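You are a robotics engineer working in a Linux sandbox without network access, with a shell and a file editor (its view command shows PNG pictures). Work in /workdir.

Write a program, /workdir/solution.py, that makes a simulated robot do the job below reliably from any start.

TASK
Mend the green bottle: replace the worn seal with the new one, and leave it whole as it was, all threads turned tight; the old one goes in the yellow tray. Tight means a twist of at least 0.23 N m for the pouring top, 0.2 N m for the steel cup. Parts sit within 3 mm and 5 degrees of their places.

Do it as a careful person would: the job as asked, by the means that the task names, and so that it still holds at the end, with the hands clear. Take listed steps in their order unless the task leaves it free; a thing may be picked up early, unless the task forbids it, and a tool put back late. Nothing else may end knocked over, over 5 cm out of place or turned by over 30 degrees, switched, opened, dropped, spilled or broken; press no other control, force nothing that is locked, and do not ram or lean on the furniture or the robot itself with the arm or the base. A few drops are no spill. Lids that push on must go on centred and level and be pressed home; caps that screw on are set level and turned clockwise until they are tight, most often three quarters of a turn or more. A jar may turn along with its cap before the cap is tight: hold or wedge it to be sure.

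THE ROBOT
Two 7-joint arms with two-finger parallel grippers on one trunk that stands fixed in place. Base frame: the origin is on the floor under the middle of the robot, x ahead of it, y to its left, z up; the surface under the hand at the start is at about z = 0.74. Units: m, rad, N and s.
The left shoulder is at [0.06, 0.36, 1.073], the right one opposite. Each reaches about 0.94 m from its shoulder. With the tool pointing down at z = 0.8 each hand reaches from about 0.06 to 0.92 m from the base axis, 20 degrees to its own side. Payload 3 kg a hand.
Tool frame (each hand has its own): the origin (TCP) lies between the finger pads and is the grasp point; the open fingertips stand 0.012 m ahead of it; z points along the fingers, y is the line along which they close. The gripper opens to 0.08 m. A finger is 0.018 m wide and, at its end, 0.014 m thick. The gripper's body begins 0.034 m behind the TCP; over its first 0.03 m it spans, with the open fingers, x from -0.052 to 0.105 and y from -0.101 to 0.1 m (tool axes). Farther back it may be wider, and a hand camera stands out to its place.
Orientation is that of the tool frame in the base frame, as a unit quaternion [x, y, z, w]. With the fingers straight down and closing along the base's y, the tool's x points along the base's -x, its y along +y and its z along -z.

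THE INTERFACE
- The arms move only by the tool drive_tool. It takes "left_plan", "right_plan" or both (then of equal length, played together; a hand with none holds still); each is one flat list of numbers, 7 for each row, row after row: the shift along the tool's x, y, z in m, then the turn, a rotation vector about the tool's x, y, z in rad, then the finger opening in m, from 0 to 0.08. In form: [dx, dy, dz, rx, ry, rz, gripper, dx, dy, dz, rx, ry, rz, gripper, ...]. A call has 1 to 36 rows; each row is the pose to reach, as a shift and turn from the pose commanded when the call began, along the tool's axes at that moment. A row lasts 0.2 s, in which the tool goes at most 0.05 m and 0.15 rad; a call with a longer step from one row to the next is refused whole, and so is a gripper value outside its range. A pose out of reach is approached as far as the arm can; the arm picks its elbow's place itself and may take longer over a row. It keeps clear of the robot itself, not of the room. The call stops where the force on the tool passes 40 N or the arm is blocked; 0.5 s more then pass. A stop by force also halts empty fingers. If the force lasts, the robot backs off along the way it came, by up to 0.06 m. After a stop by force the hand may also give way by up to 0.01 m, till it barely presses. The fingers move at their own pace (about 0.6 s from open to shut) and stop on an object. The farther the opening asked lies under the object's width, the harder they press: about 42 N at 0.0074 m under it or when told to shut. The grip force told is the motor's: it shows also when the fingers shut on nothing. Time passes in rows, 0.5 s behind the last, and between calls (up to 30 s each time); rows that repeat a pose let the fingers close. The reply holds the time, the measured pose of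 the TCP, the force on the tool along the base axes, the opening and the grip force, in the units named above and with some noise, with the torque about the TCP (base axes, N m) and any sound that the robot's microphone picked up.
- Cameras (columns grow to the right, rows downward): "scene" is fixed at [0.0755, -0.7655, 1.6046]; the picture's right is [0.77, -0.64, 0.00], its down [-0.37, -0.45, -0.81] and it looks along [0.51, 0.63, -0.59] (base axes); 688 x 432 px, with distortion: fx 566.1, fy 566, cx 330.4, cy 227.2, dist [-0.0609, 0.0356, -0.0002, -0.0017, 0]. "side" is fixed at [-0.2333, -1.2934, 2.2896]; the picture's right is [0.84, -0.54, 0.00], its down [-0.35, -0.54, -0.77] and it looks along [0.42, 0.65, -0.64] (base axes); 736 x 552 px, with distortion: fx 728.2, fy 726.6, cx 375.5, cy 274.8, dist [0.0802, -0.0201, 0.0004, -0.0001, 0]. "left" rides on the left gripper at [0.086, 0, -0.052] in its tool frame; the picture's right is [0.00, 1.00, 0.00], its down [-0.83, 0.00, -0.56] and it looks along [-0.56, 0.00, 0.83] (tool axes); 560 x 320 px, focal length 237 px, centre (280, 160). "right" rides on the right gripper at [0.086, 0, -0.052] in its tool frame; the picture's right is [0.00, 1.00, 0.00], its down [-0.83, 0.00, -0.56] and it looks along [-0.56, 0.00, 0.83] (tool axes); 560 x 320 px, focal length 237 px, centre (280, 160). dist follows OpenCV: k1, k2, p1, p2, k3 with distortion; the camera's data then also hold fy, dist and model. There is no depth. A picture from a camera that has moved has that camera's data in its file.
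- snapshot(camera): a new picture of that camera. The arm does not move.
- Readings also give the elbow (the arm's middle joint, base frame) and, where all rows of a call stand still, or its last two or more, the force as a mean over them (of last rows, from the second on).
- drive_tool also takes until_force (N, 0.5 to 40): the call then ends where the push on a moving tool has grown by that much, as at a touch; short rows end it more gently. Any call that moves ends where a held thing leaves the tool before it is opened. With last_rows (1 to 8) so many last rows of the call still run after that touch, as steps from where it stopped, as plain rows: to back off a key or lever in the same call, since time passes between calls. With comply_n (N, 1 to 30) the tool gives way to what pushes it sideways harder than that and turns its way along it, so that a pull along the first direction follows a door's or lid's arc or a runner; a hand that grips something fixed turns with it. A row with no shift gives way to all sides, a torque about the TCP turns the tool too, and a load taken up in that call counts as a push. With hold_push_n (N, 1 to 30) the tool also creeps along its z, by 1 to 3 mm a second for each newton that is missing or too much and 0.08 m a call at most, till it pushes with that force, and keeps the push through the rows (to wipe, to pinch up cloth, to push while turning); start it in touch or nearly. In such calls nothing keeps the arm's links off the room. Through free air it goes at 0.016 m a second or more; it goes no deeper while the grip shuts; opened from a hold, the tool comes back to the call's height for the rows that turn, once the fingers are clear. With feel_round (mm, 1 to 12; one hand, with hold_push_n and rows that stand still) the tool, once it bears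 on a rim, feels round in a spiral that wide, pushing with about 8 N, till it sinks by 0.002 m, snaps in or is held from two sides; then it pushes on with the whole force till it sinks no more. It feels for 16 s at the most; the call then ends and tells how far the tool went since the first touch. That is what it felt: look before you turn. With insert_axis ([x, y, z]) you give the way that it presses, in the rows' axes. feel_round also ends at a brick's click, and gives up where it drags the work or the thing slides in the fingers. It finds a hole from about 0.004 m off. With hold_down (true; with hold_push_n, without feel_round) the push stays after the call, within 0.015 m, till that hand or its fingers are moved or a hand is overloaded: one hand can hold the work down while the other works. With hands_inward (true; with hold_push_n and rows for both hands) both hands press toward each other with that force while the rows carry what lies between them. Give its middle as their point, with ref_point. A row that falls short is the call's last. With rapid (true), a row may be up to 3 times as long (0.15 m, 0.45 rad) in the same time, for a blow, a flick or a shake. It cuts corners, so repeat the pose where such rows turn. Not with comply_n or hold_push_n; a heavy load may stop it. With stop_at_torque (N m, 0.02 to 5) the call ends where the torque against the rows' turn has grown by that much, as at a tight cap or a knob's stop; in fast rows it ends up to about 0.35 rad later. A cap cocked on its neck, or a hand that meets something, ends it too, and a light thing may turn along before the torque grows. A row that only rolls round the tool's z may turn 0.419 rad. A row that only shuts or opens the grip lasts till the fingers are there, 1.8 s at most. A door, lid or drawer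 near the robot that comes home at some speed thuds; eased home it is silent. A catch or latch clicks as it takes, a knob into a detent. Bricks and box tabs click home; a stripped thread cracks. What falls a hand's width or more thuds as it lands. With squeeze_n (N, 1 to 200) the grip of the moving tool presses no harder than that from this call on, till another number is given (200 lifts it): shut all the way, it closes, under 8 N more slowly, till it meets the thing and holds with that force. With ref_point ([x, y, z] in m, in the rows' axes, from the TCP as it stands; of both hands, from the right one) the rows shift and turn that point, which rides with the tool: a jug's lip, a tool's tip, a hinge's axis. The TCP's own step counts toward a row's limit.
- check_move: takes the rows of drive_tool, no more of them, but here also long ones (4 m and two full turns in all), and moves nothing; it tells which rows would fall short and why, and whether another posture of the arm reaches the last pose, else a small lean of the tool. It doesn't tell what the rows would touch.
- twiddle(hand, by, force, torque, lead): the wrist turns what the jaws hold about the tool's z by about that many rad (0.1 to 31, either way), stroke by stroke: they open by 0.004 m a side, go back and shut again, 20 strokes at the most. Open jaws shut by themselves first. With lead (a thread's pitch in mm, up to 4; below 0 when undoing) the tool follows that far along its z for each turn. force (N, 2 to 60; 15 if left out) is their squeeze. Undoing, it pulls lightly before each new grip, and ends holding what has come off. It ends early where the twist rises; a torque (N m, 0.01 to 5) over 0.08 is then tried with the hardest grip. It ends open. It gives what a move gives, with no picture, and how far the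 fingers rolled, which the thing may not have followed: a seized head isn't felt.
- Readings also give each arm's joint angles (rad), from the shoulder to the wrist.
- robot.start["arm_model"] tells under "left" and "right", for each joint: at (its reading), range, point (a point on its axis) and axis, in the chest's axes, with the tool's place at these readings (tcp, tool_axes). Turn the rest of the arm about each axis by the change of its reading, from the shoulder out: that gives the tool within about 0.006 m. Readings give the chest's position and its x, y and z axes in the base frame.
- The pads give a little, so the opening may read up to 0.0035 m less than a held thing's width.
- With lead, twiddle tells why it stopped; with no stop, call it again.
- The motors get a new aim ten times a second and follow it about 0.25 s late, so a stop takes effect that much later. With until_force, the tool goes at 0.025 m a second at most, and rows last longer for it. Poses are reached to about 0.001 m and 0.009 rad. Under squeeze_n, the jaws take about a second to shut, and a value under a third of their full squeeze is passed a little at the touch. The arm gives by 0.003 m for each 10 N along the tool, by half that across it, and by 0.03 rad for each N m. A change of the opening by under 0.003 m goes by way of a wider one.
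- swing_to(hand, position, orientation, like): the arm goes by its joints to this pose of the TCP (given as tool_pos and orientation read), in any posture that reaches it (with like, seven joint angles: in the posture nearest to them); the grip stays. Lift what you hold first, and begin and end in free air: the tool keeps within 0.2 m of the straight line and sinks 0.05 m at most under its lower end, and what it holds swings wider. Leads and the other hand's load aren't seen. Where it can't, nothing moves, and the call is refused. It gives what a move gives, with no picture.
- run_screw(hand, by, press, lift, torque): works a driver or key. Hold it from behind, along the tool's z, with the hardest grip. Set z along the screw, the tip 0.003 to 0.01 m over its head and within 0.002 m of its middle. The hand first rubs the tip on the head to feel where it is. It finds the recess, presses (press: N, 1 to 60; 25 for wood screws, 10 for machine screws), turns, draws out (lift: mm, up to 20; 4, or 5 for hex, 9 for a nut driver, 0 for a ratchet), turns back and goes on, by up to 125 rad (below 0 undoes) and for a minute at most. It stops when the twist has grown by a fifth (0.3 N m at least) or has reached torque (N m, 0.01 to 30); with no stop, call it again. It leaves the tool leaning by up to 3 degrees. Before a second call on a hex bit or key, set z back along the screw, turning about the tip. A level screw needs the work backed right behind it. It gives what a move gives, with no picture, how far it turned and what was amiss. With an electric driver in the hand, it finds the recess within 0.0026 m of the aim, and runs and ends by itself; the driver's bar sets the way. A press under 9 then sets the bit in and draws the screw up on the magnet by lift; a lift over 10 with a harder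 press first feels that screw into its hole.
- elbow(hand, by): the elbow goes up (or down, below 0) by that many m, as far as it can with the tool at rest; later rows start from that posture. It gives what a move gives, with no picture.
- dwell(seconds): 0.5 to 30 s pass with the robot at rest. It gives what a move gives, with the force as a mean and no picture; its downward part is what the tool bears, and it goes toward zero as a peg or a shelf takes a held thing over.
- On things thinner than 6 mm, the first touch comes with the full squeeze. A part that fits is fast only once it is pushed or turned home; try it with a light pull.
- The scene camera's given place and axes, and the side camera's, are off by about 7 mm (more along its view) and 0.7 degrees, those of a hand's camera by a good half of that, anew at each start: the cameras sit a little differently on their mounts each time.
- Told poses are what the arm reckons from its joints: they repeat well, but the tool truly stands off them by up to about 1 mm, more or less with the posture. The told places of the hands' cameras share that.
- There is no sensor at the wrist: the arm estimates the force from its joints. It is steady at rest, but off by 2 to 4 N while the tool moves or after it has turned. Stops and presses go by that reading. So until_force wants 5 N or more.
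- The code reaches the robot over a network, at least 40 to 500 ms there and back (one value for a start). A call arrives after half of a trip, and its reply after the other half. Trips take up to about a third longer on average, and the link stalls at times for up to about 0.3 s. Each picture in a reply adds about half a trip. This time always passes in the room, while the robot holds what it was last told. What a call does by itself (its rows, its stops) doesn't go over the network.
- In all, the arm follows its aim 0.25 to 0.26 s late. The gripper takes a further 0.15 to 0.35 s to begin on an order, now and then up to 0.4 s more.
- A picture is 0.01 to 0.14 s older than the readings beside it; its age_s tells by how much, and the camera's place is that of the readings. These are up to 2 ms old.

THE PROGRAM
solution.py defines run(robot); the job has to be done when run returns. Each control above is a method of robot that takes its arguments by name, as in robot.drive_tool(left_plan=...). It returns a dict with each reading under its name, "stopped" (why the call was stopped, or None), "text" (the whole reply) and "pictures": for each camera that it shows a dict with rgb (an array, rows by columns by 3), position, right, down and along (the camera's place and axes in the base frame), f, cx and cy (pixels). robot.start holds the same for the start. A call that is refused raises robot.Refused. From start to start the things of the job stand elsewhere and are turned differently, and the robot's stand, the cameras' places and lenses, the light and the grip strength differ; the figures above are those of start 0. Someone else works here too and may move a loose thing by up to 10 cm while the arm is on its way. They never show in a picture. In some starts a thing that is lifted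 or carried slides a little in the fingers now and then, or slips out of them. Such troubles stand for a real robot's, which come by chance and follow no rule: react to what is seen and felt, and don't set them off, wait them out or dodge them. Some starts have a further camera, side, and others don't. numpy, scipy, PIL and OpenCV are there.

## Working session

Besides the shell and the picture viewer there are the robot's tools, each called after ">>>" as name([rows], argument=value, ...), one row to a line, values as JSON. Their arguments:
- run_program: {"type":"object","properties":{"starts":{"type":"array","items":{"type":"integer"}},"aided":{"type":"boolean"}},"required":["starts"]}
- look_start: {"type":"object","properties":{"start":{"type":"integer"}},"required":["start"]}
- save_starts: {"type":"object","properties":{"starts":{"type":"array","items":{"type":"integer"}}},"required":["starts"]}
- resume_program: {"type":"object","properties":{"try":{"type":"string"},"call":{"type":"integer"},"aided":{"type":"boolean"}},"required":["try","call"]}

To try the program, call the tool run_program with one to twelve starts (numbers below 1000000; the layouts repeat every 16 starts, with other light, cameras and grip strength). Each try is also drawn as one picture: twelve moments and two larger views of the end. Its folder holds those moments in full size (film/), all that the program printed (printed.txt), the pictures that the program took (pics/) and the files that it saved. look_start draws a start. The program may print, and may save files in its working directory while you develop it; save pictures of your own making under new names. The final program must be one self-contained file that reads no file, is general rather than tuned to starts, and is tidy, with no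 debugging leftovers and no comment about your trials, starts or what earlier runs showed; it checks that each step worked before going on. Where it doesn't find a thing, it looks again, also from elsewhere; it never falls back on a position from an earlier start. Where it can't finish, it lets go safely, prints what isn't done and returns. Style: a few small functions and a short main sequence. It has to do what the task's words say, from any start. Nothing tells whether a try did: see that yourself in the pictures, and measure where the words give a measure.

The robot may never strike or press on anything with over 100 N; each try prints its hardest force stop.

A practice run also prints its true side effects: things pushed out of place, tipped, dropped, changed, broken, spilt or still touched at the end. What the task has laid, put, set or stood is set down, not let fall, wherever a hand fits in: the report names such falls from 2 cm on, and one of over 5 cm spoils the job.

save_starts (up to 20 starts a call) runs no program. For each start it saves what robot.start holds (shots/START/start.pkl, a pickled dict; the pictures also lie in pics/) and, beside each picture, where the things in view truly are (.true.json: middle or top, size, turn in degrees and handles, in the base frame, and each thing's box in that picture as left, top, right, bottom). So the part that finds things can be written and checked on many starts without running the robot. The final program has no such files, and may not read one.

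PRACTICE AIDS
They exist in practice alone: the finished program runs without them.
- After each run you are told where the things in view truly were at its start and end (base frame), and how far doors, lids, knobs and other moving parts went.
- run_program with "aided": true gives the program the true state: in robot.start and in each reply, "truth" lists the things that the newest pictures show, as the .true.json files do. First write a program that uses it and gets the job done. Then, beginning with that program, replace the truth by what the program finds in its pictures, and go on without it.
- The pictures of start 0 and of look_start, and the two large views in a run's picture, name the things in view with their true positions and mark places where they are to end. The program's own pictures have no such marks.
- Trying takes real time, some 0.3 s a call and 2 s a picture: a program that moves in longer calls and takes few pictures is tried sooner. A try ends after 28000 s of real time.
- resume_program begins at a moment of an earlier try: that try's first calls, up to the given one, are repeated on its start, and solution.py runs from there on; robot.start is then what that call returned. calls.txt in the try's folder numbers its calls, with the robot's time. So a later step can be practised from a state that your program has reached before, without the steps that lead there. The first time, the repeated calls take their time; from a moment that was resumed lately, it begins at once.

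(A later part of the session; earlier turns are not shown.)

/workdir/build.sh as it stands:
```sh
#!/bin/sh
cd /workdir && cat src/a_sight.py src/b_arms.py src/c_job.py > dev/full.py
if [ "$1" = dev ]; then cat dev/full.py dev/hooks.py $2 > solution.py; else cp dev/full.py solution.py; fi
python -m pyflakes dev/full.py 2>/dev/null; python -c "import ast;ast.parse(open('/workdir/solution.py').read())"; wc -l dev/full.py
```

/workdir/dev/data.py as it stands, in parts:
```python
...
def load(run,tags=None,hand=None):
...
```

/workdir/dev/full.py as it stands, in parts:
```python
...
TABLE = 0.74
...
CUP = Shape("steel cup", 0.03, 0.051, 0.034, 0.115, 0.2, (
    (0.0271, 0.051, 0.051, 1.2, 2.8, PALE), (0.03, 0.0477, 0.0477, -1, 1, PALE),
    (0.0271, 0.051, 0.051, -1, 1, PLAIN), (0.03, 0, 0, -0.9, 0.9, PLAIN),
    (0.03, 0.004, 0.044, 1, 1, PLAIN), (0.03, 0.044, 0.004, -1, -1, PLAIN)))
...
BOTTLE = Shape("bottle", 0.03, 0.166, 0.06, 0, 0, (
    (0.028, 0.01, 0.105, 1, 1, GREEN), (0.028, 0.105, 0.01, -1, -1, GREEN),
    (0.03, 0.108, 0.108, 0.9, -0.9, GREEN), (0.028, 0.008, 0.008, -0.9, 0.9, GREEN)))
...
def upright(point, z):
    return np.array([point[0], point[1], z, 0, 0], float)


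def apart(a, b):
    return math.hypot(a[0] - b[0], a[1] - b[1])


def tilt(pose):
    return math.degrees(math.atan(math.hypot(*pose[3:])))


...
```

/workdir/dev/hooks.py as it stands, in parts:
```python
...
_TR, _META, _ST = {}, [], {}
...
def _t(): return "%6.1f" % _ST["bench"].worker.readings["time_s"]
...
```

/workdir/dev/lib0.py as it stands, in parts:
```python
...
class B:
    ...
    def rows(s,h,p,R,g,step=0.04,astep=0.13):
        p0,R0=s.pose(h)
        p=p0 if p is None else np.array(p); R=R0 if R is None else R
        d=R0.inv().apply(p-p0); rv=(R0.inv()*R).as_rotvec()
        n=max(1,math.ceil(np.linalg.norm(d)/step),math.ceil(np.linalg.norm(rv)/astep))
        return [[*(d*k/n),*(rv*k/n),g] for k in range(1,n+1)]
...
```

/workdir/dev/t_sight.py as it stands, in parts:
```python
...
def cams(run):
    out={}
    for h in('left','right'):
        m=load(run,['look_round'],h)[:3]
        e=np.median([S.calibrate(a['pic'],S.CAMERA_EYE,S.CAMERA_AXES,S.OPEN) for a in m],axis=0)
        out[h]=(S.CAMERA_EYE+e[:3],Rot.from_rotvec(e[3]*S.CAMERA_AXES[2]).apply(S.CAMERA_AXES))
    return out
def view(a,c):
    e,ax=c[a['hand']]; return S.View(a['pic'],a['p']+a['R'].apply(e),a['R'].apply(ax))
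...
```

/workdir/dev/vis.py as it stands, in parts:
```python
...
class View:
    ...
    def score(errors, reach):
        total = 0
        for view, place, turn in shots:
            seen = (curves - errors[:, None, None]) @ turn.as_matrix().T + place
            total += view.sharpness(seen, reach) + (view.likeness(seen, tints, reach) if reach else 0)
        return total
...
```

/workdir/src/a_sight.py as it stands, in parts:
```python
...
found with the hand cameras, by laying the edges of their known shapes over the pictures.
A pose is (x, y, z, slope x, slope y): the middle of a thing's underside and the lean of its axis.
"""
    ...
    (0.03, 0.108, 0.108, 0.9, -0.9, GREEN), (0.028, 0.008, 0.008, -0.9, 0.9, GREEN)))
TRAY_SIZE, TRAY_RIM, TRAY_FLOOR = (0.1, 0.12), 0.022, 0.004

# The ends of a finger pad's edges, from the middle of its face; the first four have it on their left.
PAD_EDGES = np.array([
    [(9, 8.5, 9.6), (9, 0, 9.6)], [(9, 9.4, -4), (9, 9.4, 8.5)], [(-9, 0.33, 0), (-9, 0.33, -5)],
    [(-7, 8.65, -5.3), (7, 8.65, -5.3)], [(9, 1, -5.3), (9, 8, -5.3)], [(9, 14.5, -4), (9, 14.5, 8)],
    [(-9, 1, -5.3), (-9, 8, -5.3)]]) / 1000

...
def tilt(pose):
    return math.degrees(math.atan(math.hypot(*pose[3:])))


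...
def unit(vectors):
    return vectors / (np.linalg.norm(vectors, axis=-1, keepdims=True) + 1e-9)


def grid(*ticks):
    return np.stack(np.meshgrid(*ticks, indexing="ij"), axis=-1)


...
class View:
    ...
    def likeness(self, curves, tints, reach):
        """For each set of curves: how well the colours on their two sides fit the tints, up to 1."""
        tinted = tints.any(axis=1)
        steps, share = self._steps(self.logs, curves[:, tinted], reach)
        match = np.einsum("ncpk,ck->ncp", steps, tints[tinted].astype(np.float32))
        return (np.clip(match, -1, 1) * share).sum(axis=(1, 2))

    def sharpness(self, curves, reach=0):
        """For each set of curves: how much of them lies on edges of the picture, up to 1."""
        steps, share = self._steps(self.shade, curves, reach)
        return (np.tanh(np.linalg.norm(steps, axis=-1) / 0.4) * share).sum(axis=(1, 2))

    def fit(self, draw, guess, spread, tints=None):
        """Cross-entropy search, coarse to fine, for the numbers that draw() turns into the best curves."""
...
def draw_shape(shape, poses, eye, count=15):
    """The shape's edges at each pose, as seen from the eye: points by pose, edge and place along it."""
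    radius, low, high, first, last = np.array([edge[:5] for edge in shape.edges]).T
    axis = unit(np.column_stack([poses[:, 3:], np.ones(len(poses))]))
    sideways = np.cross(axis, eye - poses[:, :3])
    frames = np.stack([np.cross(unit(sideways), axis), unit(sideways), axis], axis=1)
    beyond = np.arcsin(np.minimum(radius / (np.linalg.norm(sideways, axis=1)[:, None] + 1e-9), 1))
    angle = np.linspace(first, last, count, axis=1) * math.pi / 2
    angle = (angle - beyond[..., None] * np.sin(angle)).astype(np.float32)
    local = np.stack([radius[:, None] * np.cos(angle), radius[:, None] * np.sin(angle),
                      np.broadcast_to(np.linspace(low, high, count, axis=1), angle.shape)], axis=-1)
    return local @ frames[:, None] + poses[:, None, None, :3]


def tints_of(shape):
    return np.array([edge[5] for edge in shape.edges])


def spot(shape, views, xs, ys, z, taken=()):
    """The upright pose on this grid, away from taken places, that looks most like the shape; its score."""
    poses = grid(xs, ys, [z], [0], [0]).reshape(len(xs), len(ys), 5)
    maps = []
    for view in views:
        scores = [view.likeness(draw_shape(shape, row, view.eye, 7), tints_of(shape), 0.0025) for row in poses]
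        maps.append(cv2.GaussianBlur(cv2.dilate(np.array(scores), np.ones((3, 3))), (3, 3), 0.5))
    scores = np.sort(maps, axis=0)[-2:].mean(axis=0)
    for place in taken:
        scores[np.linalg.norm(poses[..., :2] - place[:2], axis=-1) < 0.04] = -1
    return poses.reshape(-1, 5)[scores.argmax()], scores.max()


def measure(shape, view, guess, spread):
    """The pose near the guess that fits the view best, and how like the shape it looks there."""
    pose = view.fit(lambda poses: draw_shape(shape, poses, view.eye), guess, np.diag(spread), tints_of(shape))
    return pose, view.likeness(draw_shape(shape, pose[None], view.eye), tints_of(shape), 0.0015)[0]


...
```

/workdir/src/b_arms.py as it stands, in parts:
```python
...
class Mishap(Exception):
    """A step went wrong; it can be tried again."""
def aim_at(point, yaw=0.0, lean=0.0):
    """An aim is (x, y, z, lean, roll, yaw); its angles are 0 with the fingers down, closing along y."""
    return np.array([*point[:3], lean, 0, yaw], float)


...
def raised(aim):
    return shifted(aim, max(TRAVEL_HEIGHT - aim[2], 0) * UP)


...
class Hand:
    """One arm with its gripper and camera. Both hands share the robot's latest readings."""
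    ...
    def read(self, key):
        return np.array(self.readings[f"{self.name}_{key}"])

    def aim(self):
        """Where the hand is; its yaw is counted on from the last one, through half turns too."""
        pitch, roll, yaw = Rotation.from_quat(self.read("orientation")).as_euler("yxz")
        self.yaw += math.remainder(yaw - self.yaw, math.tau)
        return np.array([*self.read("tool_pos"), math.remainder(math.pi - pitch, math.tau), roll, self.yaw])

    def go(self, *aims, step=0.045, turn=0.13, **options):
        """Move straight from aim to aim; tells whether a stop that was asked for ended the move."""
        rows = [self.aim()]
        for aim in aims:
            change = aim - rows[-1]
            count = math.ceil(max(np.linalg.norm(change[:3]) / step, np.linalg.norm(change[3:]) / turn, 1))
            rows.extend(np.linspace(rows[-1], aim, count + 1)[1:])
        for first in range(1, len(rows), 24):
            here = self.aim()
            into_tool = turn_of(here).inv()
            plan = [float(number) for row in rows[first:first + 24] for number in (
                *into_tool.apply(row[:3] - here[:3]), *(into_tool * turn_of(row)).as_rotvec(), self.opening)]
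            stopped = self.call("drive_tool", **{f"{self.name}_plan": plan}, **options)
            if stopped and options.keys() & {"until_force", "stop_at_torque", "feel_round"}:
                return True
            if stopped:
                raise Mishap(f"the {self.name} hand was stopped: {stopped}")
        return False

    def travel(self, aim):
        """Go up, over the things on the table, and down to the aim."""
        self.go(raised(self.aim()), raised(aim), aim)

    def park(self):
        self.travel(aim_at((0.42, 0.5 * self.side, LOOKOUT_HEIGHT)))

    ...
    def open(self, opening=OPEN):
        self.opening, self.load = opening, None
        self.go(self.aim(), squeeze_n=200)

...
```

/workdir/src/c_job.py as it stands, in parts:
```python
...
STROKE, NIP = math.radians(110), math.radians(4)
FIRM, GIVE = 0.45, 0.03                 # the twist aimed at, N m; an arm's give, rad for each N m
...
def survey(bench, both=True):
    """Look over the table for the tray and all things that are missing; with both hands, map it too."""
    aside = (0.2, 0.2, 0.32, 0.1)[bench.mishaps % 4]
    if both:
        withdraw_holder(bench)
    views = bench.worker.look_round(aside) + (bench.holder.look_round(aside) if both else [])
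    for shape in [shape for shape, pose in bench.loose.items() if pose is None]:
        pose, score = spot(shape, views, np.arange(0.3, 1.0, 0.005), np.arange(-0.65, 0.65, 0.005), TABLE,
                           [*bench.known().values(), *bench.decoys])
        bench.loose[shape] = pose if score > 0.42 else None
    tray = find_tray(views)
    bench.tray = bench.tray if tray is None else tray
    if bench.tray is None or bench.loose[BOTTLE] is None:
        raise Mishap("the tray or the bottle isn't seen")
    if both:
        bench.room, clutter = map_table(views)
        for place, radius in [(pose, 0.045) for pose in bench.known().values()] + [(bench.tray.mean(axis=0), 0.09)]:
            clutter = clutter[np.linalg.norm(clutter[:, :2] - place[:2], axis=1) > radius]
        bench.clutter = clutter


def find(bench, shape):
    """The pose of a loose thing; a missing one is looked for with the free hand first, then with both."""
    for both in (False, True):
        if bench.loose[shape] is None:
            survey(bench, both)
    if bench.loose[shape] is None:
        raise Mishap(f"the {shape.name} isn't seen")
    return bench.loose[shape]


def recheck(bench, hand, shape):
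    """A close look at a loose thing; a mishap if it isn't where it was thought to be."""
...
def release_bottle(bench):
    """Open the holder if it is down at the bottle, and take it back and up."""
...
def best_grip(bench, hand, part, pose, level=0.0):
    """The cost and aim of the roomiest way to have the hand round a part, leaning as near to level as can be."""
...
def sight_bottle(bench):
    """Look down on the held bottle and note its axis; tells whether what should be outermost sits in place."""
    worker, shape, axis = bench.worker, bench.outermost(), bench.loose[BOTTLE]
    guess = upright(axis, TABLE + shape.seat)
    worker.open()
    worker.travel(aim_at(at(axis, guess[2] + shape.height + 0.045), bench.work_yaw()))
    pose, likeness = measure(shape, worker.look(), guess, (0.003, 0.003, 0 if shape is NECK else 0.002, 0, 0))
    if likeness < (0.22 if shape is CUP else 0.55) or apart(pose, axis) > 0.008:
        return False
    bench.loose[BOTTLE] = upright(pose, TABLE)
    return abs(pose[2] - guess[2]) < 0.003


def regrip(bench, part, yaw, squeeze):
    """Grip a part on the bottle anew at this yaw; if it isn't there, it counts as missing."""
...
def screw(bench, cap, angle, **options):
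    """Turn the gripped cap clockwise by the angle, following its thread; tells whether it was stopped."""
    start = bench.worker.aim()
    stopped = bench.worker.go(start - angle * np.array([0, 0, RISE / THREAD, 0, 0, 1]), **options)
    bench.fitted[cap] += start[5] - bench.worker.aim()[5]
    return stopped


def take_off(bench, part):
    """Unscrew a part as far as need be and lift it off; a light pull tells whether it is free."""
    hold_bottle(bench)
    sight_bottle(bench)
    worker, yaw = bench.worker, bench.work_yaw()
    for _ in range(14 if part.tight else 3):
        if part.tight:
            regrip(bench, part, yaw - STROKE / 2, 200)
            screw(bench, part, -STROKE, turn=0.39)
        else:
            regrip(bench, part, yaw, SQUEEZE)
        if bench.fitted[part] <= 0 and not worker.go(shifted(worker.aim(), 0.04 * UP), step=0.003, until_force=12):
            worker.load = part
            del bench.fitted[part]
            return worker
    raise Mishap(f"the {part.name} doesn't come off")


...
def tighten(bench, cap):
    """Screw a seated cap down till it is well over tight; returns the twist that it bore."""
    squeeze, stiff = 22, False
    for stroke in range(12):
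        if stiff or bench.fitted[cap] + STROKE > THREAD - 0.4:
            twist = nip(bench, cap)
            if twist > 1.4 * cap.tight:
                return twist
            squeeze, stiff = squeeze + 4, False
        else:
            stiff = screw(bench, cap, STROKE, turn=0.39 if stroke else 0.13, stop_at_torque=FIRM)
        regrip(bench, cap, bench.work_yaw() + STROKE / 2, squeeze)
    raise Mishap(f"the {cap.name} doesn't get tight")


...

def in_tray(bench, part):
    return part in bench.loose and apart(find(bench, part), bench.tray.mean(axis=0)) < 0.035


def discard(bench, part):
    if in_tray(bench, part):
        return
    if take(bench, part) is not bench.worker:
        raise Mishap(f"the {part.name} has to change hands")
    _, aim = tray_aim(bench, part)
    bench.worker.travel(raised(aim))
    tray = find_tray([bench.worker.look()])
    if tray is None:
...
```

```bash
cd /workdir && python - <<'E'
import re
def sub(path,a,b,n=1):
    s=open(path).read(); assert s.count(a)==n,(path,a,s.count(a)); open(path,'w').write(s.replace(a,b))
B,C='src/b_arms.py','src/c_job.py'
sub(B,'''            if stopped and options.keys() & {"until_force", "stop_at_torque", "feel_round"}:
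                return True
            if stopped:
                raise Mishap(f"the {self.name} hand was stopped: {stopped}")
        return False
''','''            asked = options.keys() & {"until_force", "stop_at_torque", "feel_round"}
            if stopped and (not asked or "left the tool" in stopped):
                raise Mishap(f"the {self.name} hand was stopped: {stopped}")
            if stopped:
                return True
        return False
''')
sub(B,'''        self.go(raised(self.aim()), raised(aim), aim)
''','''        self.go(raised(self.aim()), raised(aim), aim)
        if np.linalg.norm((self.aim() - aim)[:3]) > 0.015:
            raise Mishap(f"the {self.name} hand didn't get where it was sent")
''')
sub(C,"bench.loose[shape] = pose if score > 0.42 else None","bench.loose[shape] = pose if score > 0.42 - 0.04 * bench.mishaps else None")
sub(C,"    for both in (False, True):\n        if bench.loose[shape] is None:","    for both in (bench.holder.load is not BOTTLE, True):\n        if bench.loose[shape] is None:")
sub(C,'''    if likeness < (0.22 if shape is CUP else 0.55) or apart(pose, axis) > 0.008:
        return False
    bench.loose[BOTTLE] = upright(pose, TABLE)
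''','''    if likeness < (0.12 if shape is CUP else 0.55) or apart(pose, axis) > 0.012:
        return False
    if apart(pose, axis) > 0.005 + 0.001 * bench.mishaps:
        release_bottle(bench)
        raise Mishap("the bottle has shifted in the hand")
    bench.loose[BOTTLE] = upright(pose, TABLE)
''')
sub(C,'''    for _ in range(14 if part.tight else 3):
        if part.tight:
            regrip(bench, part, yaw - STROKE / 2, 200)
            screw(bench, part, -STROKE, turn=0.39)
''','''    for stroke in range(14 if part.tight else 3):
        if part.tight and (stroke or bench.fitted[part] > 0):
            regrip(bench, part, yaw - STROKE / 2, 200)
            screw(bench, part, -STROKE, turn=0.39)
''')
sub(C,"stop_at_torque=FIRM)","stop_at_torque=0.6)")
sub(C,'''def in_tray(bench, part):
    return part in bench.loose and apart(find(bench, part), bench.tray.mean(axis=0)) < 0.035


def discard(bench, part):
    if in_tray(bench, part):
        return
''','''def in_tray(bench, part):
    pose = find(bench, part)
    return apart(pose, bench.tray.mean(axis=0)) < 0.042 and tilt(pose) < 10


def discard(bench, part):
    if part in bench.loose and in_tray(bench, part):
        bench.worker.travel(raised(aim_at(bench.loose[part])))
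        pose = recheck(bench, bench.worker, part)
        if in_tray(bench, part) and best_grip(bench, bench.worker, part, pose)[0] > 2.5:
            return
''')
E
cat > dev/e_drop.py <<'E'

# ---- forced drops
import random as _rnd
_call2 = Hand.call
def call(self, control, **a):
    plan = a.get(self.name + "_plan"); b = _ST["bench"]
    if "rng" not in _ST: _ST["rng"] = _rnd.Random(str(self.robot.start["right_tool_pos"]) + str(self.robot.start["pictures"]["left"]["rgb"][5, :9]) + SALT); _ST["drops"] = 0
    rng = _ST["rng"]; part = self.load
    names = []; f = sys._getframe()
    while f: names.append(f.f_code.co_name); f = f.f_back
    if plan and part and part is not BOTTLE and plan[-1] == 0 and "travel" in names and len(plan) >= 35 and _ST["drops"] < MAXDROPS and b.mishaps == 0 and rng.random() < PDROP[part.name]:
        n = len(plan) // 7; k = rng.randrange(0, n - 2); rows = np.array(plan).reshape(n, 7)[:k + 3].copy()
        rows[k:, 6] = 2 * part.radius + 0.005; _ST["drops"] += 1; here = self.aim()
        self.load = None; _call2(self, control, **{self.name + "_plan": rows.ravel().tolist()})
        _call2(self, "dwell", seconds=1.0)
        print(_t(), "DROP", part.name, "row", k, "/", n, "from", here[:3], "at", self.aim()[:3], "->", _TR[part.name].get("centre"), "tilt", _TR[part.name].get("tilt"))
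        _call2(self, control, **{self.name + "_plan": [0, 0, 0, 0, 0, 0, 0.0]}); self.load = part
        self.readings["stopped"] = "forced: the held thing left the tool"
        return self.readings["stopped"]
    return _call2(self, control, **a)
Hand.call = call
SALT, MAXDROPS = "a", 8
PDROP = {"new seal": 0.5, "worn seal": 0.7, "pouring top": 0.7, "steel cup": 0.7}
_real_print, _LOG = print, open("log.txt", "w")
def print(*a, **k):
    _real_print(*a, file=_LOG, flush=True)
    s = " ".join(str(x) for x in a)
    if any(w in s for w in ("DROP", "Not done", "bears", "mended")): _real_print(s[:150], flush=True)
E
./build.sh dev dev/e_drop.py; sed -i 's#grep -v "hardest press" $1/printed.txt#cat $1/log.txt 2>/dev/null || cat $1/printed.txt#' dev/lg.sh; cat > dev/lg.sh <<'E'
#!/bin/sh
# condensed log
(cat $1/log.txt 2>/dev/null || cat $1/printed.txt) | grep -v "hardest press" | sed -e "s/the commanded pose.*']/']/; s/the commanded pose.*\"\]/]/; s/stopped in row/row/; s/the force on the tool changed by as much as was asked/FORCE/; s/the torque grew by the amount asked/TORQUE/; s/  */ /g" | cut -c1-190
E
cat > dev/ev.sh <<'E'
#!/bin/sh
# unusual events
for d in "$@"; do echo "== $d"; (cat $d/log.txt 2>/dev/null || cat $d/printed.txt) | grep "DROP\|Trying\|leant\|left the tool\|since the first touch\|Not done\|bears\|thud\|sound\|crack\|Traceback\|Error" | sed 's/  */ /g' | cut -c1-170 | uniq; done
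E
```

```text
949 dev/full.py
```

>>> run_program(starts=[48,49,50,51,52,53], aided=true)

```text
start 48: the program ran to its end; ended at 624 s after 417 calls; force stops 0; side effects: none; picture: runs/017_start48/film.png
truly, at the start (base frame, m): vacuum bottle middle [0.599, 0.133, 0.808], turned -84.0 degrees; new seal middle [0.695, -0.121, 0.75], turned -10.0 degrees; steel cup middle [0.599, 0.133, 0.881], turned -84.0 degrees; scrap tray top [0.724, 0.284, 0.744], turned -94.0 degrees; yellow tray middle [0.724, 0.284, 0.751], turned -94.0 degrees; seal card middle [0.643, -0.109, 0.743], turned -79.0 degrees
truly, at the end (base frame, m): vacuum bottle middle [0.601, 0.131, 0.808], turned -86.0 degrees; new seal middle [0.601, 0.131, 0.86], turned -168.0 degrees; steel cup middle [0.601, 0.131, 0.881], turned -14.0 degrees; worn seal middle [0.725, 0.284, 0.749], turned 119.0 degrees; scrap tray top [0.726, 0.283, 0.744], turned -94.0 degrees; seal card middle [0.642, -0.108, 0.743], turned -79.0 degrees; yellow tray middle [0.726, 0.283, 0.751], turned -94.0 degrees; leaflet middle [0.897, -0.024, 0.873], turned -86.0 degrees; red baby t-shirt middle [0.723, 0.567, 0.76], its own corners (two of the hem, then the upper outer ends) [[0.679, 0.588, 0.741], [0.711, 0.584, 0.742], [0.661, 0.597, 0.743], [0.754, 0.513, 0.741]], the middle of its top edge [0.731, 0.636, 0.742], 28% lying open
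  57.2 DROP new seal row 10 / 19 from [ 0.6935 -0.122   0.7995] at [0.4866 0.2236 0.9601] -> [0.544, 0.188, 0.745] tilt 180
 307.8 DROP worn seal row 3 / 11 from [0.6005 0.1317 0.9087] at [0.6622 0.2092 0.9606] -> [0.623, 0.206, 0.745] tilt 180
The pouring top bears a twist of 0.50 N m.
 503.7 DROP steel cup row 7 / 13 from [0.4402 0.4092 0.8131] at [0.5606 0.2033 0.9623] -> [0.535, 0.244, 0.765] tilt 0
The steel cup bears a twist of 0.43 N m.
The bottle is mended.

start 49: the program ran to its end; ended at 938 s after 514 calls; force stops 0; side effects: flask seal worn was dropped, not set down; picture: runs/017_start49/film.png
truly, at the start (base frame, m): vacuum bottle middle [0.563, -0.156, 0.808], turned -46.0 degrees; new seal middle [0.75, -0.247, 0.745], turned -149.0 degrees; steel cup middle [0.563, -0.156, 0.881], turned -46.0 degrees; scrap tray top [0.644, -0.007, 0.744], turned -146.0 degrees; yellow tray middle [0.644, -0.007, 0.751], turned -146.0 degrees; seal card middle [0.635, -0.299, 0.743], turned -83.0 degrees; yellow baby t-shirt middle [0.723, -0.579, 0.763], its own corners (two of the hem, then the upper outer ends) [[0.779, -0.628, 0.775], [0.627, -0.63, 0.742], [0.709, -0.484, 0.741], [0.798, -0.611, 0.767]], the middle of its top edge [0.79, -0.625, 0.742], 25% lying open; red baby t-shirt middle [0.723, 0.367, 0.76], its own corners (two of the hem, then the upper outer ends) [[0.679, 0.388, 0.741], [0.711, 0.385, 0.742], [0.661, 0.398, 0.743], [0.754, 0.313, 0.741]], the middle of its top edge [0.73, 0.436, 0.742], 28% lying open
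truly, at the end (base frame, m): vacuum bottle middle [0.55, -0.149, 0.808], turned -40.0 degrees; new seal middle [0.441, 0.12, 0.745], turned -88.0 degrees; pouring top middle [0.551, 0.13, 0.755], turned 72.0 degrees; steel cup middle [0.435, 0.006, 0.765], turned -20.0 degrees; worn seal middle [0.549, -0.148, 0.86], turned -40.0 degrees; scrap tray top [0.644, -0.007, 0.744], turned -146.0 degrees; yellow baby t-shirt middle [0.723, -0.579, 0.763], its own corners (two of the hem, then the upper outer ends) [[0.779, -0.628, 0.775], [0.627, -0.63, 0.742], [0.709, -0.484, 0.741], [0.798, -0.611, 0.767]], the middle of its top edge [0.79, -0.625, 0.742], 25% lying open; seal card middle [0.635, -0.299, 0.743], turned -83.0 degrees
  69.5 DROP new seal row 5 / 19 from [ 0.7495 -0.2471  0.7942] at [ 0.6366 -0.1136  0.9598] -> [0.675, -0.154, 0.745] tilt 0
 342.9 DROP pouring top row 5 / 12 from [ 0.5606 -0.1548  0.9304] at [0.5496 0.1298 0.9602] -> [0.49, 0.041, 0.755] tilt 0
 427.1 DROP worn seal row 1 / 7 from [ 0.5613 -0.1533  0.9088] at [ 0.6005 -0.0807  0.9597] -> [0.562, -0.155, 0.86] tilt 0
Not done: put the worn seal in the tray; fit the new seal; screw on the pouring top; screw on the steel cup

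start 50: the program ran to its end; ended at 772 s after 452 calls; force stops 0; side effects: flask seal worn on the floor; flask seal worn was dropped, not set down; picture: runs/017_start50/film.png
truly, at the start (base frame, m): vacuum bottle middle [0.717, 0.1, 0.808], turned -154.0 degrees; new seal middle [0.841, 0.01, 0.745], turned 128.0 degrees; steel cup middle [0.717, 0.1, 0.881], turned -154.0 degrees; scrap tray top [0.813, 0.246, 0.744], turned -79.0 degrees; seal card middle [0.727, -0.122, 0.743], turned -104.0 degrees
truly, at the end (base frame, m): vacuum bottle middle [0.711, 0.101, 0.808], turned -154.0 degrees; new seal middle [0.409, 0.2, 0.745], turned 52.0 degrees; pouring top middle [0.521, 0.223, 0.755], turned -89.0 degrees; steel cup middle [0.49, 0.33, 0.765], turned -138.0 degrees; scrap tray top [0.814, 0.252, 0.744], turned -81.0 degrees
  70.1 DROP new seal row 13 / 19 from [ 0.8247 -0.0005  0.7909] at [0.4394 0.2685 0.917 ] -> [0.449, 0.266, 0.745] tilt 0
 245.1 DROP steel cup row 8 / 13 from [0.7158 0.0998 0.9356] at [0.4894 0.3298 0.8826] -> [0.476, 0.344, 0.765] tilt 0
 394.1 DROP worn seal row 8 / 14 from [0.7158 0.1006 0.9092] at [0.791  0.2217 0.9598] -> [0.777, 0.199, 0.767] tilt 1
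Not done: put the worn seal in the tray; fit the new seal; screw on the pouring top; screw on the steel cup

start 51: the program ran to its end; ended at 655 s after 384 calls; force stops 0; side effects: flask seal worn was dropped, not set down; picture: runs/017_start51/film.png
truly, at the start (base frame, m): vacuum bottle middle [0.677, -0.126, 0.808], turned -80.0 degrees; new seal middle [0.694, -0.391, 0.745], turned -71.0 degrees; steel cup middle [0.677, -0.126, 0.881], turned -80.0 degrees; scrap tray top [0.685, 0.09, 0.744], turned -87.0 degrees; seal card middle [0.716, -0.276, 0.743], turned -74.0 degrees
truly, at the end (base frame, m): vacuum bottle middle [0.675, -0.126, 0.808], turned -87.0 degrees; new seal middle [0.675, -0.127, 0.86], turned -75.0 degrees; steel cup middle [0.675, -0.126, 0.881], turned -49.0 degrees; worn seal middle [0.684, 0.089, 0.749], turned 11.0 degrees; scrap tray top [0.686, 0.089, 0.744], turned -87.0 degrees; seal card middle [0.716, -0.276, 0.743], turned -74.0 degrees; leaflet middle [0.913, -0.017, 0.873], turned -95.0 degrees; yellow tray middle [0.686, 0.089, 0.751], turned -87.0 degrees
 281.0 DROP worn seal row 2 / 6 from [0.6857 0.0892 0.9602] at [0.6837 0.0889 0.8302] -> [0.683, 0.089, 0.749] tilt 0
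 410.8 DROP pouring top row 3 / 13 from [0.5413 0.1701 0.7988] at [0.5761 0.0908 0.9605] -> [0.544, 0.158, 0.755] tilt 0
The pouring top bears a twist of 0.47 N m.
The steel cup bears a twist of 0.66 N m.
The bottle is mended.

start 52: the program ran to its end; ended at 895 s after 556 calls; force stops 0; side effects: flask seal worn was dropped, not set down; picture: runs/017_start52/film.png
truly, at the start (base frame, m): vacuum bottle middle [0.565, -0.084, 0.808], turned -72.0 degrees; new seal middle [0.684, -0.124, 0.745], turned -178.0 degrees; steel cup middle [0.565, -0.084, 0.881], turned -72.0 degrees; scrap tray top [0.698, -0.014, 0.744], turned -177.0 degrees; yellow tray middle [0.698, -0.014, 0.751], turned -177.0 degrees; seal card middle [0.691, -0.23, 0.743], turned -93.0 degrees; red baby t-shirt middle [0.723, 0.417, 0.76], its own corners (two of the hem, then the upper outer ends) [[0.679, 0.438, 0.741], [0.711, 0.434, 0.742], [0.661, 0.447, 0.743], [0.754, 0.363, 0.741]], the middle of its top edge [0.731, 0.486, 0.742], 28% lying open; leaflet middle [0.907, -0.105, 0.873], turned -92.0 degrees
truly, at the end (base frame, m): vacuum bottle middle [0.558, -0.08, 0.808], turned -74.0 degrees; new seal middle [0.46, 0.14, 0.745], turned 36.0 degrees; pouring top middle [0.557, 0.09, 0.755], turned -65.0 degrees; steel cup middle [0.43, 0.029, 0.765], turned -38.0 degrees; worn seal middle [0.648, -0.035, 0.764], turned -49.0 degrees; scrap tray top [0.698, -0.014, 0.744], turned -177.0 degrees; yellow baby t-shirt middle [0.723, -0.53, 0.763], its own corners (two of the hem, then the upper outer ends) [[0.779, -0.578, 0.775], [0.627, -0.58, 0.742], [0.709, -0.434, 0.741], [0.798, -0.561, 0.767]], the middle of its top edge [0.789,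 -0.575, 0.742], 25% lying open; red baby t-shirt middle [0.723, 0.417, 0.76], its own corners (two of the hem, then the upper outer ends) [[0.679, 0.438, 0.741], [0.711, 0.434, 0.742], [0.661, 0.447, 0.743], [0.754, 0.363, 0.741]], the middle of its top edge [0.731, 0.486, 0.742], 28% lying open
  62.5 DROP new seal row 6 / 16 from [ 0.6883 -0.1294  0.7945] at [0.5333 0.0262 0.9596] -> [0.39, 0.106, 0.745] tilt 0
 226.1 DROP steel cup row 4 / 10 from [ 0.5639 -0.0823  0.9352] at [0.4293 0.0295 0.9213] -> [0.44, 0.024, 0.765] tilt 0
 341.3 DROP pouring top row 5 / 10 from [ 0.5641 -0.0818  0.9304] at [0.5585 0.0899 0.8748] -> [0.56, 0.103, 0.755] tilt 0
 414.4 DROP worn seal row 5 / 10 from [ 0.5636 -0.0826  0.909 ] at [ 0.6748 -0.0211  0.96  ] -> [0.648, -0.035, 0.764] tilt 37
Not done: put the worn seal in the tray; fit the new seal; screw on the pouring top; screw on the steel cup

start 53: the program ran to its end; ended at 942 s after 611 calls; force stops 0; side effects: seal card was pushed out of place; picture: runs/017_start53/film.png
truly, at the start (base frame, m): vacuum bottle middle [0.648, -0.043, 0.808], turned -64.0 degrees; new seal middle [0.715, -0.311, 0.745], turned 12.0 degrees; steel cup middle [0.648, -0.043, 0.881], turned -64.0 degrees; scrap tray top [0.671, 0.165, 0.744], turned -67.0 degrees; seal card middle [0.637, -0.166, 0.743], turned -97.0 degrees; yellow tray middle [0.671, 0.165, 0.751], turned -67.0 degrees
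truly, at the end (base frame, m): vacuum bottle middle [0.648, -0.041, 0.808], turned -61.0 degrees; new seal middle [0.623, 0.003, 0.766], turned 36.0 degrees; pouring top middle [0.558, 0.281, 0.755], turned -69.0 degrees; steel cup middle [0.46, 0.23, 0.765], turned -73.0 degrees; worn seal middle [0.671, 0.164, 0.749], turned -32.0 degrees; scrap tray top [0.671, 0.164, 0.744], turned -67.0 degrees; seal card middle [0.634, -0.23, 0.743], turned -82.0 degrees; leaflet middle [0.887, 0.012, 0.873], turned -88.0 degrees; yellow tray middle [0.671, 0.164, 0.751], turned -67.0 degrees; yellow baby t-shirt middle [0.723, -0.48, 0.763], its own corners (two of the hem, then the upper outer ends) [[0.779, -0.528, 0.775], [0.627, -0.53, 0.742], [0.709, -0.384, 0.741], [0.798, -0.511, 0.767]], the middle of its top edge [0.789, -0.525, 0.742], 25% lying open; red baby t-shirt middle [0.723, 0.467, 0.76], its own corners (two of the hem, then the upper outer ends) [[0.679, 0.488, 0.741], [0.711, 0.484, 0.742], [0.661, 0.497, 0.743], [0.754, 0.413, 0.741]], the middle of its top edge [0.731, 0.536, 0.742], 28% lying open
 147.1 DROP steel cup row 5 / 13 from [ 0.646 -0.041  0.936] at [0.4833 0.1957 0.9591] -> [0.513, 0.151, 0.765] tilt 0
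 283.0 DROP worn seal row 7 / 18 from [ 0.6462 -0.0422  0.9088] at [0.6597 0.0677 0.9603] -> [0.656, 0.045, 0.745] tilt 0
 363.4 DROP new seal row 11 / 15 from [0.4404 0.1217 0.7943] at [ 0.6462 -0.0446  0.9332] -> [0.623, 0.003, 0.766] tilt 90
Not done: fit the new seal; screw on the pouring top; screw on the steel cup
```

```bash
cd /workdir && for s in 50 51; do echo "=== $s"; dev/lg.sh runs/017_start$s | sed -n '/DROP worn/,$p' | head -32 | cut -c1-160; done; echo "=== 52"; dev/lg.sh runs/017_start52 | sed -n '/DROP worn/,$p' | head -30| cut -c1-160; echo "=== 53"; dev/lg.sh runs/017_start53 | grep -n "card"; dev/lg.sh runs/017_start53 | sed -n '/DROP new/,$p' | head -40| cut -c1-160
```

```text
=== 50
 394.1 DROP worn seal row 8 / 14 from [0.7158 0.1006 0.9092] at [0.791 0.2217 0.9598] -> [0.777, 0.199, 0.767] tilt 1
Trying again: the left hand was stopped: forced: the held thing left the tool.
 415.6 spot worn seal [0.795 0.205] score 0.55 err [ 18. 6. -22.] tilt 0.0/1
 415.6 find_tray None true [0.813, 0.246, 0.744]
 415.6 best_grip left worn seal [0.795 0.205] cost 1.80 lean,yaw [0.0, -2.0]
 424.8 measure worn seal [0.789 0.1965 0.7501] like 0.61 err [ 12. -2.5 -11.9] tilt 9.0/1
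 427.7 measure worn seal [0.7936 0.2025 0.7478] like 0.65 err [ 16.6 3.5 -14.2] tilt 8.6/1
 433.7 grip left worn seal False w 0.0464 f 22.5
Trying again: the worn seal isn't in the hand.
 437.8 best_grip left worn seal [0.7936 0.2025] cost 1.66 lean,yaw [0.0, -2.0]
 442.4 measure worn seal [0.7885 0.2025 0.7491] like 0.64 err [ 12.5 -0.5 -12.9] tilt 9.9/0
 445.5 measure worn seal [0.7916 0.2064 0.7493] like 0.62 err [ 15.6 3.4 -12.7] tilt 7.3/0
 451.3 grip left worn seal True w 0.0486 f 21.1
 452.7 ++ in hand worn seal [15.4 1. 1.1] tilt 0 at [0.7914 0.2065 0.8031]
 452.7 best_grip left worn seal [0.8084 0.2481] cost 1.03 lean,yaw [0.0, -134.0]
 454.9 ++ in hand worn seal [625.9 -45.7 235.7] tilt 88 at [0.7923 0.2076 0.9618]
 454.9 >> left ['heard: thud, thud', 'row 6 (left hand): the held thing left the tool'] F [ 1.5 0.4 -1.2] p [0.7923 0.2076 0.9618]
Trying again: the left hand was stopped: row 6 (left hand): the held thing left the tool; the commanded pose is now the measured one.
 456.2 ** moved worn seal [0.167, 0.228, 0.726] -> [0.401, -0.271, 0.038] tilt 123
 456.2 >> left ['heard: thud, thud'] F [ 0.1 0.6 -1. ] p [0.792 0.207 0.9616]
 457.1 ** moved worn seal [0.401, -0.271, 0.038] -> [0.179, -0.203, 0.024] tilt 53
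 458.5 ** moved worn seal [0.179, -0.203, 0.024] -> [0.18, -0.22, 0.005] tilt 0
 473.2 spot worn seal [ 0.8 -0.35] score 0.43 err [ 620. -130. 740.] tilt 0.0/0
 473.2 find_tray [0.8089 0.252 ] true [0.814, 0.252, 0.744]
 473.2 best_grip left worn seal [ 0.8 -0.35] cost inf lean,yaw None
 491.1 best_grip left worn seal [ 0.8 -0.35] cost inf lean,yaw None
 491.1 best_grip right worn seal [ 0.8 -0.35] cost inf lean,yaw None
 492.9 choose_azimuth 67 (bearing 35)
 503.2 measure bottle [0.7143 0.1017 0.74 ] like 0.77 err [-0.7 1.7 0.5] tilt 0.0/0
 506.8 measure bottle [0.714 0.1007 0.74 ] like 0.70 err [-1. 0.7 0.5] tilt 0.0/0
 512.5 grip right bottle True w 0.0594 f 45.3
 512.5 slide_bottle [0.714 0.1007]
=== 51
 281.0 DROP worn seal row 2 / 6 from [0.6857 0.0892 0.9602] at [0.6837 0.0889 0.8302] -> [0.683, 0.089, 0.749] tilt 0
Trying again: the left hand was stopped: forced: the held thing left the tool.
 303.9 spot worn seal [0.685 0.085] score 0.84 err [ 2. -4. -4.] tilt 0.0/0
 303.9 find_tray [0.6851 0.0888] true [0.685, 0.09, 0.744]
 312.2 measure worn seal [0.6831 0.0874 0.7444] like 0.68 err [ 0.1 -1.6 0.4] tilt 6.3/0
 312.2 best_grip left worn seal [0.6831 0.0874] cost 0.94 lean,yaw [0.0, -29.0]
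 312.2 best_grip left worn seal [0.6831 0.0874] cost 1.06 lean,yaw [0.0, -29.0]
 318.5 measure worn seal [0.6833 0.0878 0.743 ] like 0.95 err [ 0.3 -1.2 -1. ] tilt 1.9/0
 321.5 measure worn seal [0.6824 0.0884 0.7439] like 0.95 err [-0.6 -0.6 -0.1] tilt 0.7/0
 326.5 grip left worn seal True w 0.0515 f 21.7
 327.8 best_grip left worn seal [0.6851 0.0888] cost 0.99 lean,yaw [0.0, -28.0]
 331.4 find_tray [0.6838 0.0887] true [0.685, 0.089, 0.744]
 331.4 best_grip left worn seal [0.6838 0.0887] cost 1.02 lean,yaw [0.0, -29.0]
 336.1 see_load worn seal hang 13.5 tilt 0.7 err [ 0. 0.5 -0.5] tilt 0.7/1
 340.8 lower worn seal off [ 0.4 -0.2 0. ] F [-0.5 -0.7 4.7] true [0.685 0.089 0.744] tilt 0 to bottle [ 20. 195.]
 346.1 measure worn seal [0.685 0.0875 0.743 ] like 0.94 err [ 1. -1.5 -1. ] tilt 1.9/0
 346.1 STEP put_on ['new seal'] cpu 20
 353.9 measure neck [ 0.6658 -0.1071 0.855 ] like 1.00 err [ 0.8 -1.1 -0.5] tilt 0.0/0
 353.9 best_grip left new seal [0.4406 0.1214] cost 0.37 lean,yaw [0.0, -97.0]
 360.4 measure new seal [0.4404 0.1199 0.7391] like 0.79 err [ 0.4 -1.1 -0.9] tilt 2.9/0
 363.6 measure new seal [0.4403 0.121 0.7401] like 0.89 err [ 0.3 -0. 0.1] tilt 1.2/0
 368.8 grip left new seal True w 0.0512 f 23.4
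 370.1 ++ in hand new seal [ 1.2 0.2 14.2] tilt 0 at [0.4406 0.1208 0.7942]
 375.1 see_load new seal hang 13.8 tilt 0.7 err [0.7 0.6 0.4] tilt 0.7/0
 381.6 >> left ['row 17 (left hand): FORCE'] F [-0.5 -0.3 1.8] p [ 0.6655 -0.1075 0.8693]
 381.6 lower new seal off [0.2 0.4 0.5] F [-0.5 -0.3 1.8] true [ 0.666 -0.107 0.855] tilt 0 to bottle [ 0. -1.]
 386.1 measure neck [ 0.6649 -0.1074 0.855 ] like 1.00 err [-1.1 -1.4 -0.5] tilt 0.0/0
 386.1 STEP put_on ['pouring top'] cpu 21
 390.4 measure neck [ 0.6657 -0.1071 0.855 ] like 1.00 err [ 0.7 -1.1 -0.5] tilt 0.0/0
 390.4 best_grip left pouring top [0.5408 0.17 ] cost 0.24 lean,yaw [0.0, -57.0]
 397.0 measure pouring top [0.541 0.1696 0.7396] like 0.91 err [ 0. -1.4 -0.4] tilt 1.3/0
 400.3 measure pouring top [0.5412 0.1702 0.7397] like 0.91 err [ 0.2 -0.8 -0.3] tilt 0.6/0
=== 52
 414.4 DROP worn seal row 5 / 10 from [ 0.5636 -0.0826 0.909 ] at [ 0.6748 -0.0211 0.96 ] -> [0.648, -0.035, 0.764] tilt 37
Trying again: the left hand was stopped: forced: the held thing left the tool.
 434.6 spot worn seal [ 0.74 -0.04] score 0.32 err [ 92. -5. -19.] tilt 0.0/37
 434.6 find_tray None true [0.698, -0.014, 0.744]
 478.3 spot worn seal [ 0.69 -0.54] score 0.33 err [ 42. -505. -19.] tilt 0.0/37
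 478.3 find_tray None true [0.698, -0.014, 0.744]
Trying again: the worn seal isn't seen.
 516.8 spot worn seal [0.69 0.025] score 0.33 err [ 42. 60. -19.] tilt 0.0/37
 516.8 find_tray None true [0.698, -0.014, 0.744]
 551.2 spot worn seal [0.735 0.025] score 0.34 err [ 87. 60. -19.] tilt 0.0/37
 551.2 find_tray None true [0.698, -0.014, 0.744]
 556.2 best_grip left worn seal [0.735 0.025] cost 1.08 lean,yaw [0.0, -76.0]
 556.2 best_grip right worn seal [0.735 0.025] cost 1.12 lean,yaw [0.0, 110.0]
 563.6 measure worn seal [ 0.6257 -0.0618 0.7443] like 0.30 err [-22.3 -26.8 -14.7] tilt 12.9/37
Trying again: the worn seal isn't where it was.
 603.0 spot worn seal [ 0.64 -0.04] score 0.42 err [ -8. -5. -19.] tilt 0.0/37
 603.0 find_tray None true [0.698, -0.014, 0.744]
 608.6 best_grip left worn seal [ 0.64 -0.04] cost 4.01 lean,yaw [18.0, -205.0]
 608.6 best_grip right worn seal [ 0.64 -0.04] cost 2.63 lean,yaw [-30.0, 94.0]
 616.5 measure worn seal [ 0.6451 -0.0348 0.7591] like 0.41 err [-2.9 0.2 0.1] tilt 36.8/37
Trying again: the worn seal isn't where it was.
 657.2 spot worn seal [ 0.69 -0.54] score 0.37 err [ 42. -505. -19.] tilt 0.0/37
 657.2 find_tray None true [0.698, -0.014, 0.744]
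 662.2 best_grip left worn seal [ 0.69 -0.54] cost inf lean,yaw None
 662.2 best_grip right worn seal [ 0.69 -0.54] cost inf lean,yaw None
 663.9 choose_azimuth 67 (bearing 29)
 673.2 measure bottle [ 0.5636 -0.0828 0.74 ] like 0.78 err [0.6 0.2 0.5] tilt 0.0/0
 676.7 measure bottle [ 0.5624 -0.0819 0.74 ] like 0.66 err [-0.6 1.1 0.5] tilt 0.0/0
 681.0 grip right bottle True w 0.0592 f 28.2
 681.0 slide_bottle [ 0.5624 -0.0819]
=== 53
65: 262.9 STEP discard ['worn seal'] cpu 16
135: 667.5 ** moved seal card [0.637, -0.166, 0.743] -> [0.634, -0.23, 0.743] tilt 0
 363.4 DROP new seal row 11 / 15 from [0.4404 0.1217 0.7943] at [ 0.6462 -0.0446 0.9332] -> [0.623, 0.003, 0.766] tilt 90
Trying again: the left hand was stopped: forced: the held thing left the tool.
 371.0 measure neck [ 0.646 -0.0435 0.855 ] like 1.00 err [ 1. -0.5 -0.5] tilt 0.0/0
 377.5 grip left new seal False w 0.0394 f 26.7
Trying again: the new seal isn't on the bottle.
 395.5 spot new seal [ 0.635 -0.005] score 0.22 err [ 12. -8. -21.] tilt 0.0/90
 395.5 find_tray [0.6719 0.1667] true [0.671, 0.164, 0.744]
 435.3 spot new seal [0.645 0.11 ] score 0.26 err [ 22. 107. -21.] tilt 0.0/90
 435.3 find_tray [0.671 0.1673] true [0.671, 0.164, 0.744]
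Trying again: the new seal isn't seen.
 471.6 spot new seal [0.47 0.27] score 0.27 err [-153. 267. -21.] tilt 0.0/90
 471.6 find_tray [0.6716 0.1645] true [0.671, 0.164, 0.744]
 504.8 spot new seal [0.47 0.27] score 0.28 err [-153. 267. -21.] tilt 0.0/90
 504.8 find_tray [0.6713 0.1641] true [0.671, 0.164, 0.744]
Trying again: the new seal isn't seen.
 539.4 spot new seal [0.72 0.185] score 0.24 err [ 97. 182. -21.] tilt 0.0/90
 539.4 find_tray [0.672 0.1648] true [0.671, 0.164, 0.744]
 570.4 spot new seal [0.72 0.185] score 0.27 err [ 97. 182. -21.] tilt 0.0/90
 570.4 find_tray [0.6719 0.1646] true [0.671, 0.164, 0.744]
 574.1 choose_azimuth 60 (bearing 28)
 583.1 measure bottle [ 0.6487 -0.0417 0.74 ] like 0.69 err [3.7 2.3 0.5] tilt 0.0/0
 586.3 measure bottle [ 0.6481 -0.0435 0.74 ] like 0.62 err [3.1 0.5 0.5] tilt 0.0/0
 590.2 grip right bottle True w 0.0589 f 27.0
 590.2 slide_bottle [ 0.6481 -0.0435]
 596.6 measure neck [ 0.6484 -0.0459 0.855 ] like 1.00 err [ 1.4 -0.9 -0.5] tilt 0.0/0
 596.6 best_grip left new seal [0.72 0.185] cost 1.65 lean,yaw [0.0, -125.0]
 602.2 measure new seal [0.618 0.1261 0.7396] like 0.24 err [ -5. 123.1 -21.4] tilt 4.7/90
Trying again: the new seal isn't where it was.
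 621.5 spot new seal [ 0.64 -0.005] score 0.26 err [ 17. -8. -21.] tilt 0.0/90
 621.5 find_tray [0.672 0.1643] true [0.671, 0.164, 0.744]
 629.3 measure neck [ 0.6474 -0.0452 0.855 ] like 1.00 err [ 0.4 -0.2 -0.5] tilt 0.0/1
 629.3 best_grip left new seal [ 0.64 -0.005] cost inf lean,yaw None
 645.5 best_grip left new seal [ 0.64 -0.005] cost inf lean,yaw None
 645.5 best_grip right new seal [ 0.64 -0.005] cost inf lean,yaw None
 647.6 choose_azimuth 60 (bearing 28)
 656.8 measure bottle [ 0.65 -0.0434 0.74 ] like 0.69 err [4. 1.6 0.5] tilt 0.0/0
 659.9 measure bottle [ 0.6486 -0.0454 0.74 ] like 0.60 err [ 2.6 -0.4 0.5] tilt 0.0/0
 663.5 grip right bottle True w 0.0589 f 26.9
 663.5 slide_bottle [ 0.6486 -0.0454]
 667.5 ** moved seal card [0.637, -0.166, 0.743] -> [0.634, -0.23, 0.743] tilt 0
```

```bash
cd /workdir && python - <<'E'
import re
def sub(path,a,b,n=1):
    s=open(path).read(); assert s.count(a)==n,(path,a,s.count(a)); open(path,'w').write(s.replace(a,b))
A,B,C='src/a_sight.py','src/b_arms.py','src/c_job.py'
sub(A,"A pose is (x, y, z, slope x, slope y): the middle of a thing's underside and the lean of its axis.",
      "A pose is (x, y, z, tilt to x, tilt to y): the middle of a thing's underside and the lean of its axis.")
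sub(A,'''    return math.degrees(math.atan(math.hypot(*pose[3:])))
''','''    return math.degrees(math.hypot(*pose[3:]))


def axis_of(poses):
    angle = np.linalg.norm(poses[..., 3:], axis=-1, keepdims=True)
    return np.concatenate([poses[..., 3:] * np.sinc(angle / math.pi), np.cos(angle)], axis=-1)
''')
sub(A,"    axis = unit(np.column_stack([poses[:, 3:], np.ones(len(poses))]))\n","    axis = axis_of(poses)\n")
sub(A,'''def spot(shape, views, xs, ys, z, taken=()):
    """The upright pose on this grid, away from taken places, that looks most like the shape; its score."""
    poses = grid(xs, ys, [z], [0], [0]).reshape(len(xs), len(ys), 5)
''','''def spot(shape, views, xs, ys, lie, taken):
    """The pose on this grid, away from taken places, that looks most like the shape; and its score."""
    poses = grid(xs, ys, *lie).reshape(len(xs), len(ys), 5)
''')
sub(A,'''    """The pose near the guess that fits the view best, and how like the shape it looks there."""
    pose = view.fit(lambda poses: draw_shape(shape, poses, view.eye), guess, np.diag(spread), tints_of(shape))
    return pose, view.likeness(draw_shape(shape, pose[None], view.eye), tints_of(shape), 0.0015)[0]
''','''    """The pose near the guess that fits the view best, and how well it fits, up to 1."""
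    pose = view.fit(lambda poses: draw_shape(shape, poses, view.eye), guess, np.diag(spread), tints_of(shape))
    curves = draw_shape(shape, pose[None], view.eye)
    return pose, (view.likeness(curves, tints_of(shape), 0.0015)[0] + view.sharpness(curves)[0]) / 2
''')
sub(A,'''TRAY_SIZE, TRAY_RIM, TRAY_FLOOR = (0.1, 0.12), 0.022, 0.004
''','''TRAY_SIZE, TRAY_RIM, TRAY_FLOOR = (0.1, 0.12), 0.022, 0.004

# A lie is the last three numbers of a pose. A fallen seal may rest on the tray's rim, lean or be on edge.
ODD_LIES = [(TABLE + TRAY_RIM, 0, 0)] + [
    (TABLE + 0.026 * math.sin(lean), lean * math.cos(way), lean * math.sin(way))
    for lean in (0.65, 1.45) for way in np.arange(0, math.tau, math.tau / 8)]
''')
E
./build.sh dev dev/e_drop.py; cat > dev/t_odd.py <<'E'
import sys,glob,time; sys.path.insert(0,'/workdir/dev')
from t_sight import *
def surveys(run,t0):
    c=cams(run); m=[a for a in load(run,['look_round']) if a['t']>t0]; out=[]; i=0
    while i<len(m):
        n=6 if i+3<len(m) and m[i+3]['hand']=='right' else 3
        out.append(m[i:i+n]); i+=n
    return c,out
def job(x):
    run,t0,name,sh,lim=x; c,ss=surveys('/workdir/runs/'+run,t0); out=[]
    for m in ss[:lim]:
        V=[view(a,c) for a in m]; T=m[-1]['truth']; true=np.array(T[name]['centre'])
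        taken=[np.array(t['centre']) for n,t in T.items() if n in('steel cup','pouring top','new seal','worn seal','vacuum bottle') and n!=name]
        t=time.time(); r=[S.spot(sh,V,np.arange(0.3,1.0,0.005),np.arange(-0.65,0.65,0.005),lie,taken) for lie in [(S.TABLE,0,0)]+S.ODD_LIES]
        s="%s %d views tilt %s %.0fs flat %.2f d%3.0f |"%(run,len(V),T[name]['tilt'],time.time()-t,r[0][1],S.apart(r[0][0],true)*1e3)
        for p,sc in sorted(r,key=lambda r:-r[1])[:5]:
            ms=sorted([S.measure(sh,v,p,(0.004,0.004,0.004,0.15,0.15)) for v in V],key=lambda r:-r[1])
            s+=" %.2f t%2.0f d%3.0f m%.2f/%.2f;"%(sc,S.tilt(p),S.apart(p,true)*1e3,ms[0][1],ms[1][1])
        out.append(s)
    return out
if __name__=='__main__':
    J=[('017_start50',394,'worn seal',S.WORN_SEAL,1),('017_start52',414,'worn seal',S.WORN_SEAL,4),('017_start53',363,'new seal',S.NEW_SEAL,4),('017_start49',427,'worn seal',S.WORN_SEAL,2),('017_start48',307,'worn seal',S.WORN_SEAL,1),('017_start53',283,'worn seal',S.WORN_SEAL,1),('016_start40',0,'new seal',S.NEW_SEAL,1)]
    with Pool(2) as P:
        for r in P.imap(job,J): print("\n".join(r),flush=True)
E
time OMP_NUM_THREADS=1 python dev/t_odd.py
```

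```text
960 dev/full.py
numpy/_core/fromnumeric.py:3860: RuntimeWarning: Mean of empty slice.
  return _methods._mean(a, axis=axis, dtype=dtype,
numpy/_core/fromnumeric.py:3860: RuntimeWarning: Mean of empty slice.
  return _methods._mean(a, axis=axis, dtype=dtype,
numpy/_core/_methods.py:144: RuntimeWarning: invalid value encountered in scalar divide
  ret = ret.dtype.type(ret / rcount)
numpy/_core/_methods.py:144: RuntimeWarning: invalid value encountered in scalar divide
  ret = ret.dtype.type(ret / rcount)
multiprocessing.pool.RemoteTraceback: 
"""
Traceback (most recent call last):
  File "/workdir/dev/t_odd.py", line 10, in job
    run,t0,name,sh,lim=x; c,ss=surveys('/workdir/runs/'+run,t0); out=[]
                               ~~~~~~~^^^^^^^^^^^^^^^^^^^^^^^^^
  File "/workdir/dev/t_odd.py", line 4, in surveys
    c=cams(run); m=[a for a in load(run,['look_round']) if a['t']>t0]; out=[]; i=0
  File "/workdir/dev/t_sight.py", line 10, in cams
    out[h]=(S.CAMERA_EYE+e[:3],Rot.from_rotvec(e[3]*S.CAMERA_AXES[2]).apply(S.CAMERA_AXES))
                         ~^^^^
IndexError: invalid index to scalar variable.
"""

The above exception was the direct cause of the following exception:

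Traceback (most recent call last):
  File "/workdir/dev/t_odd.py", line 24, in <module>
    for r in P.imap(job,J): print("\n".join(r),flush=True)
             ~~~~~~^^^^^^^
IndexError: invalid index to scalar variable.

real	0m0.909s
user	0m0.590s
sys	0m0.117s
```

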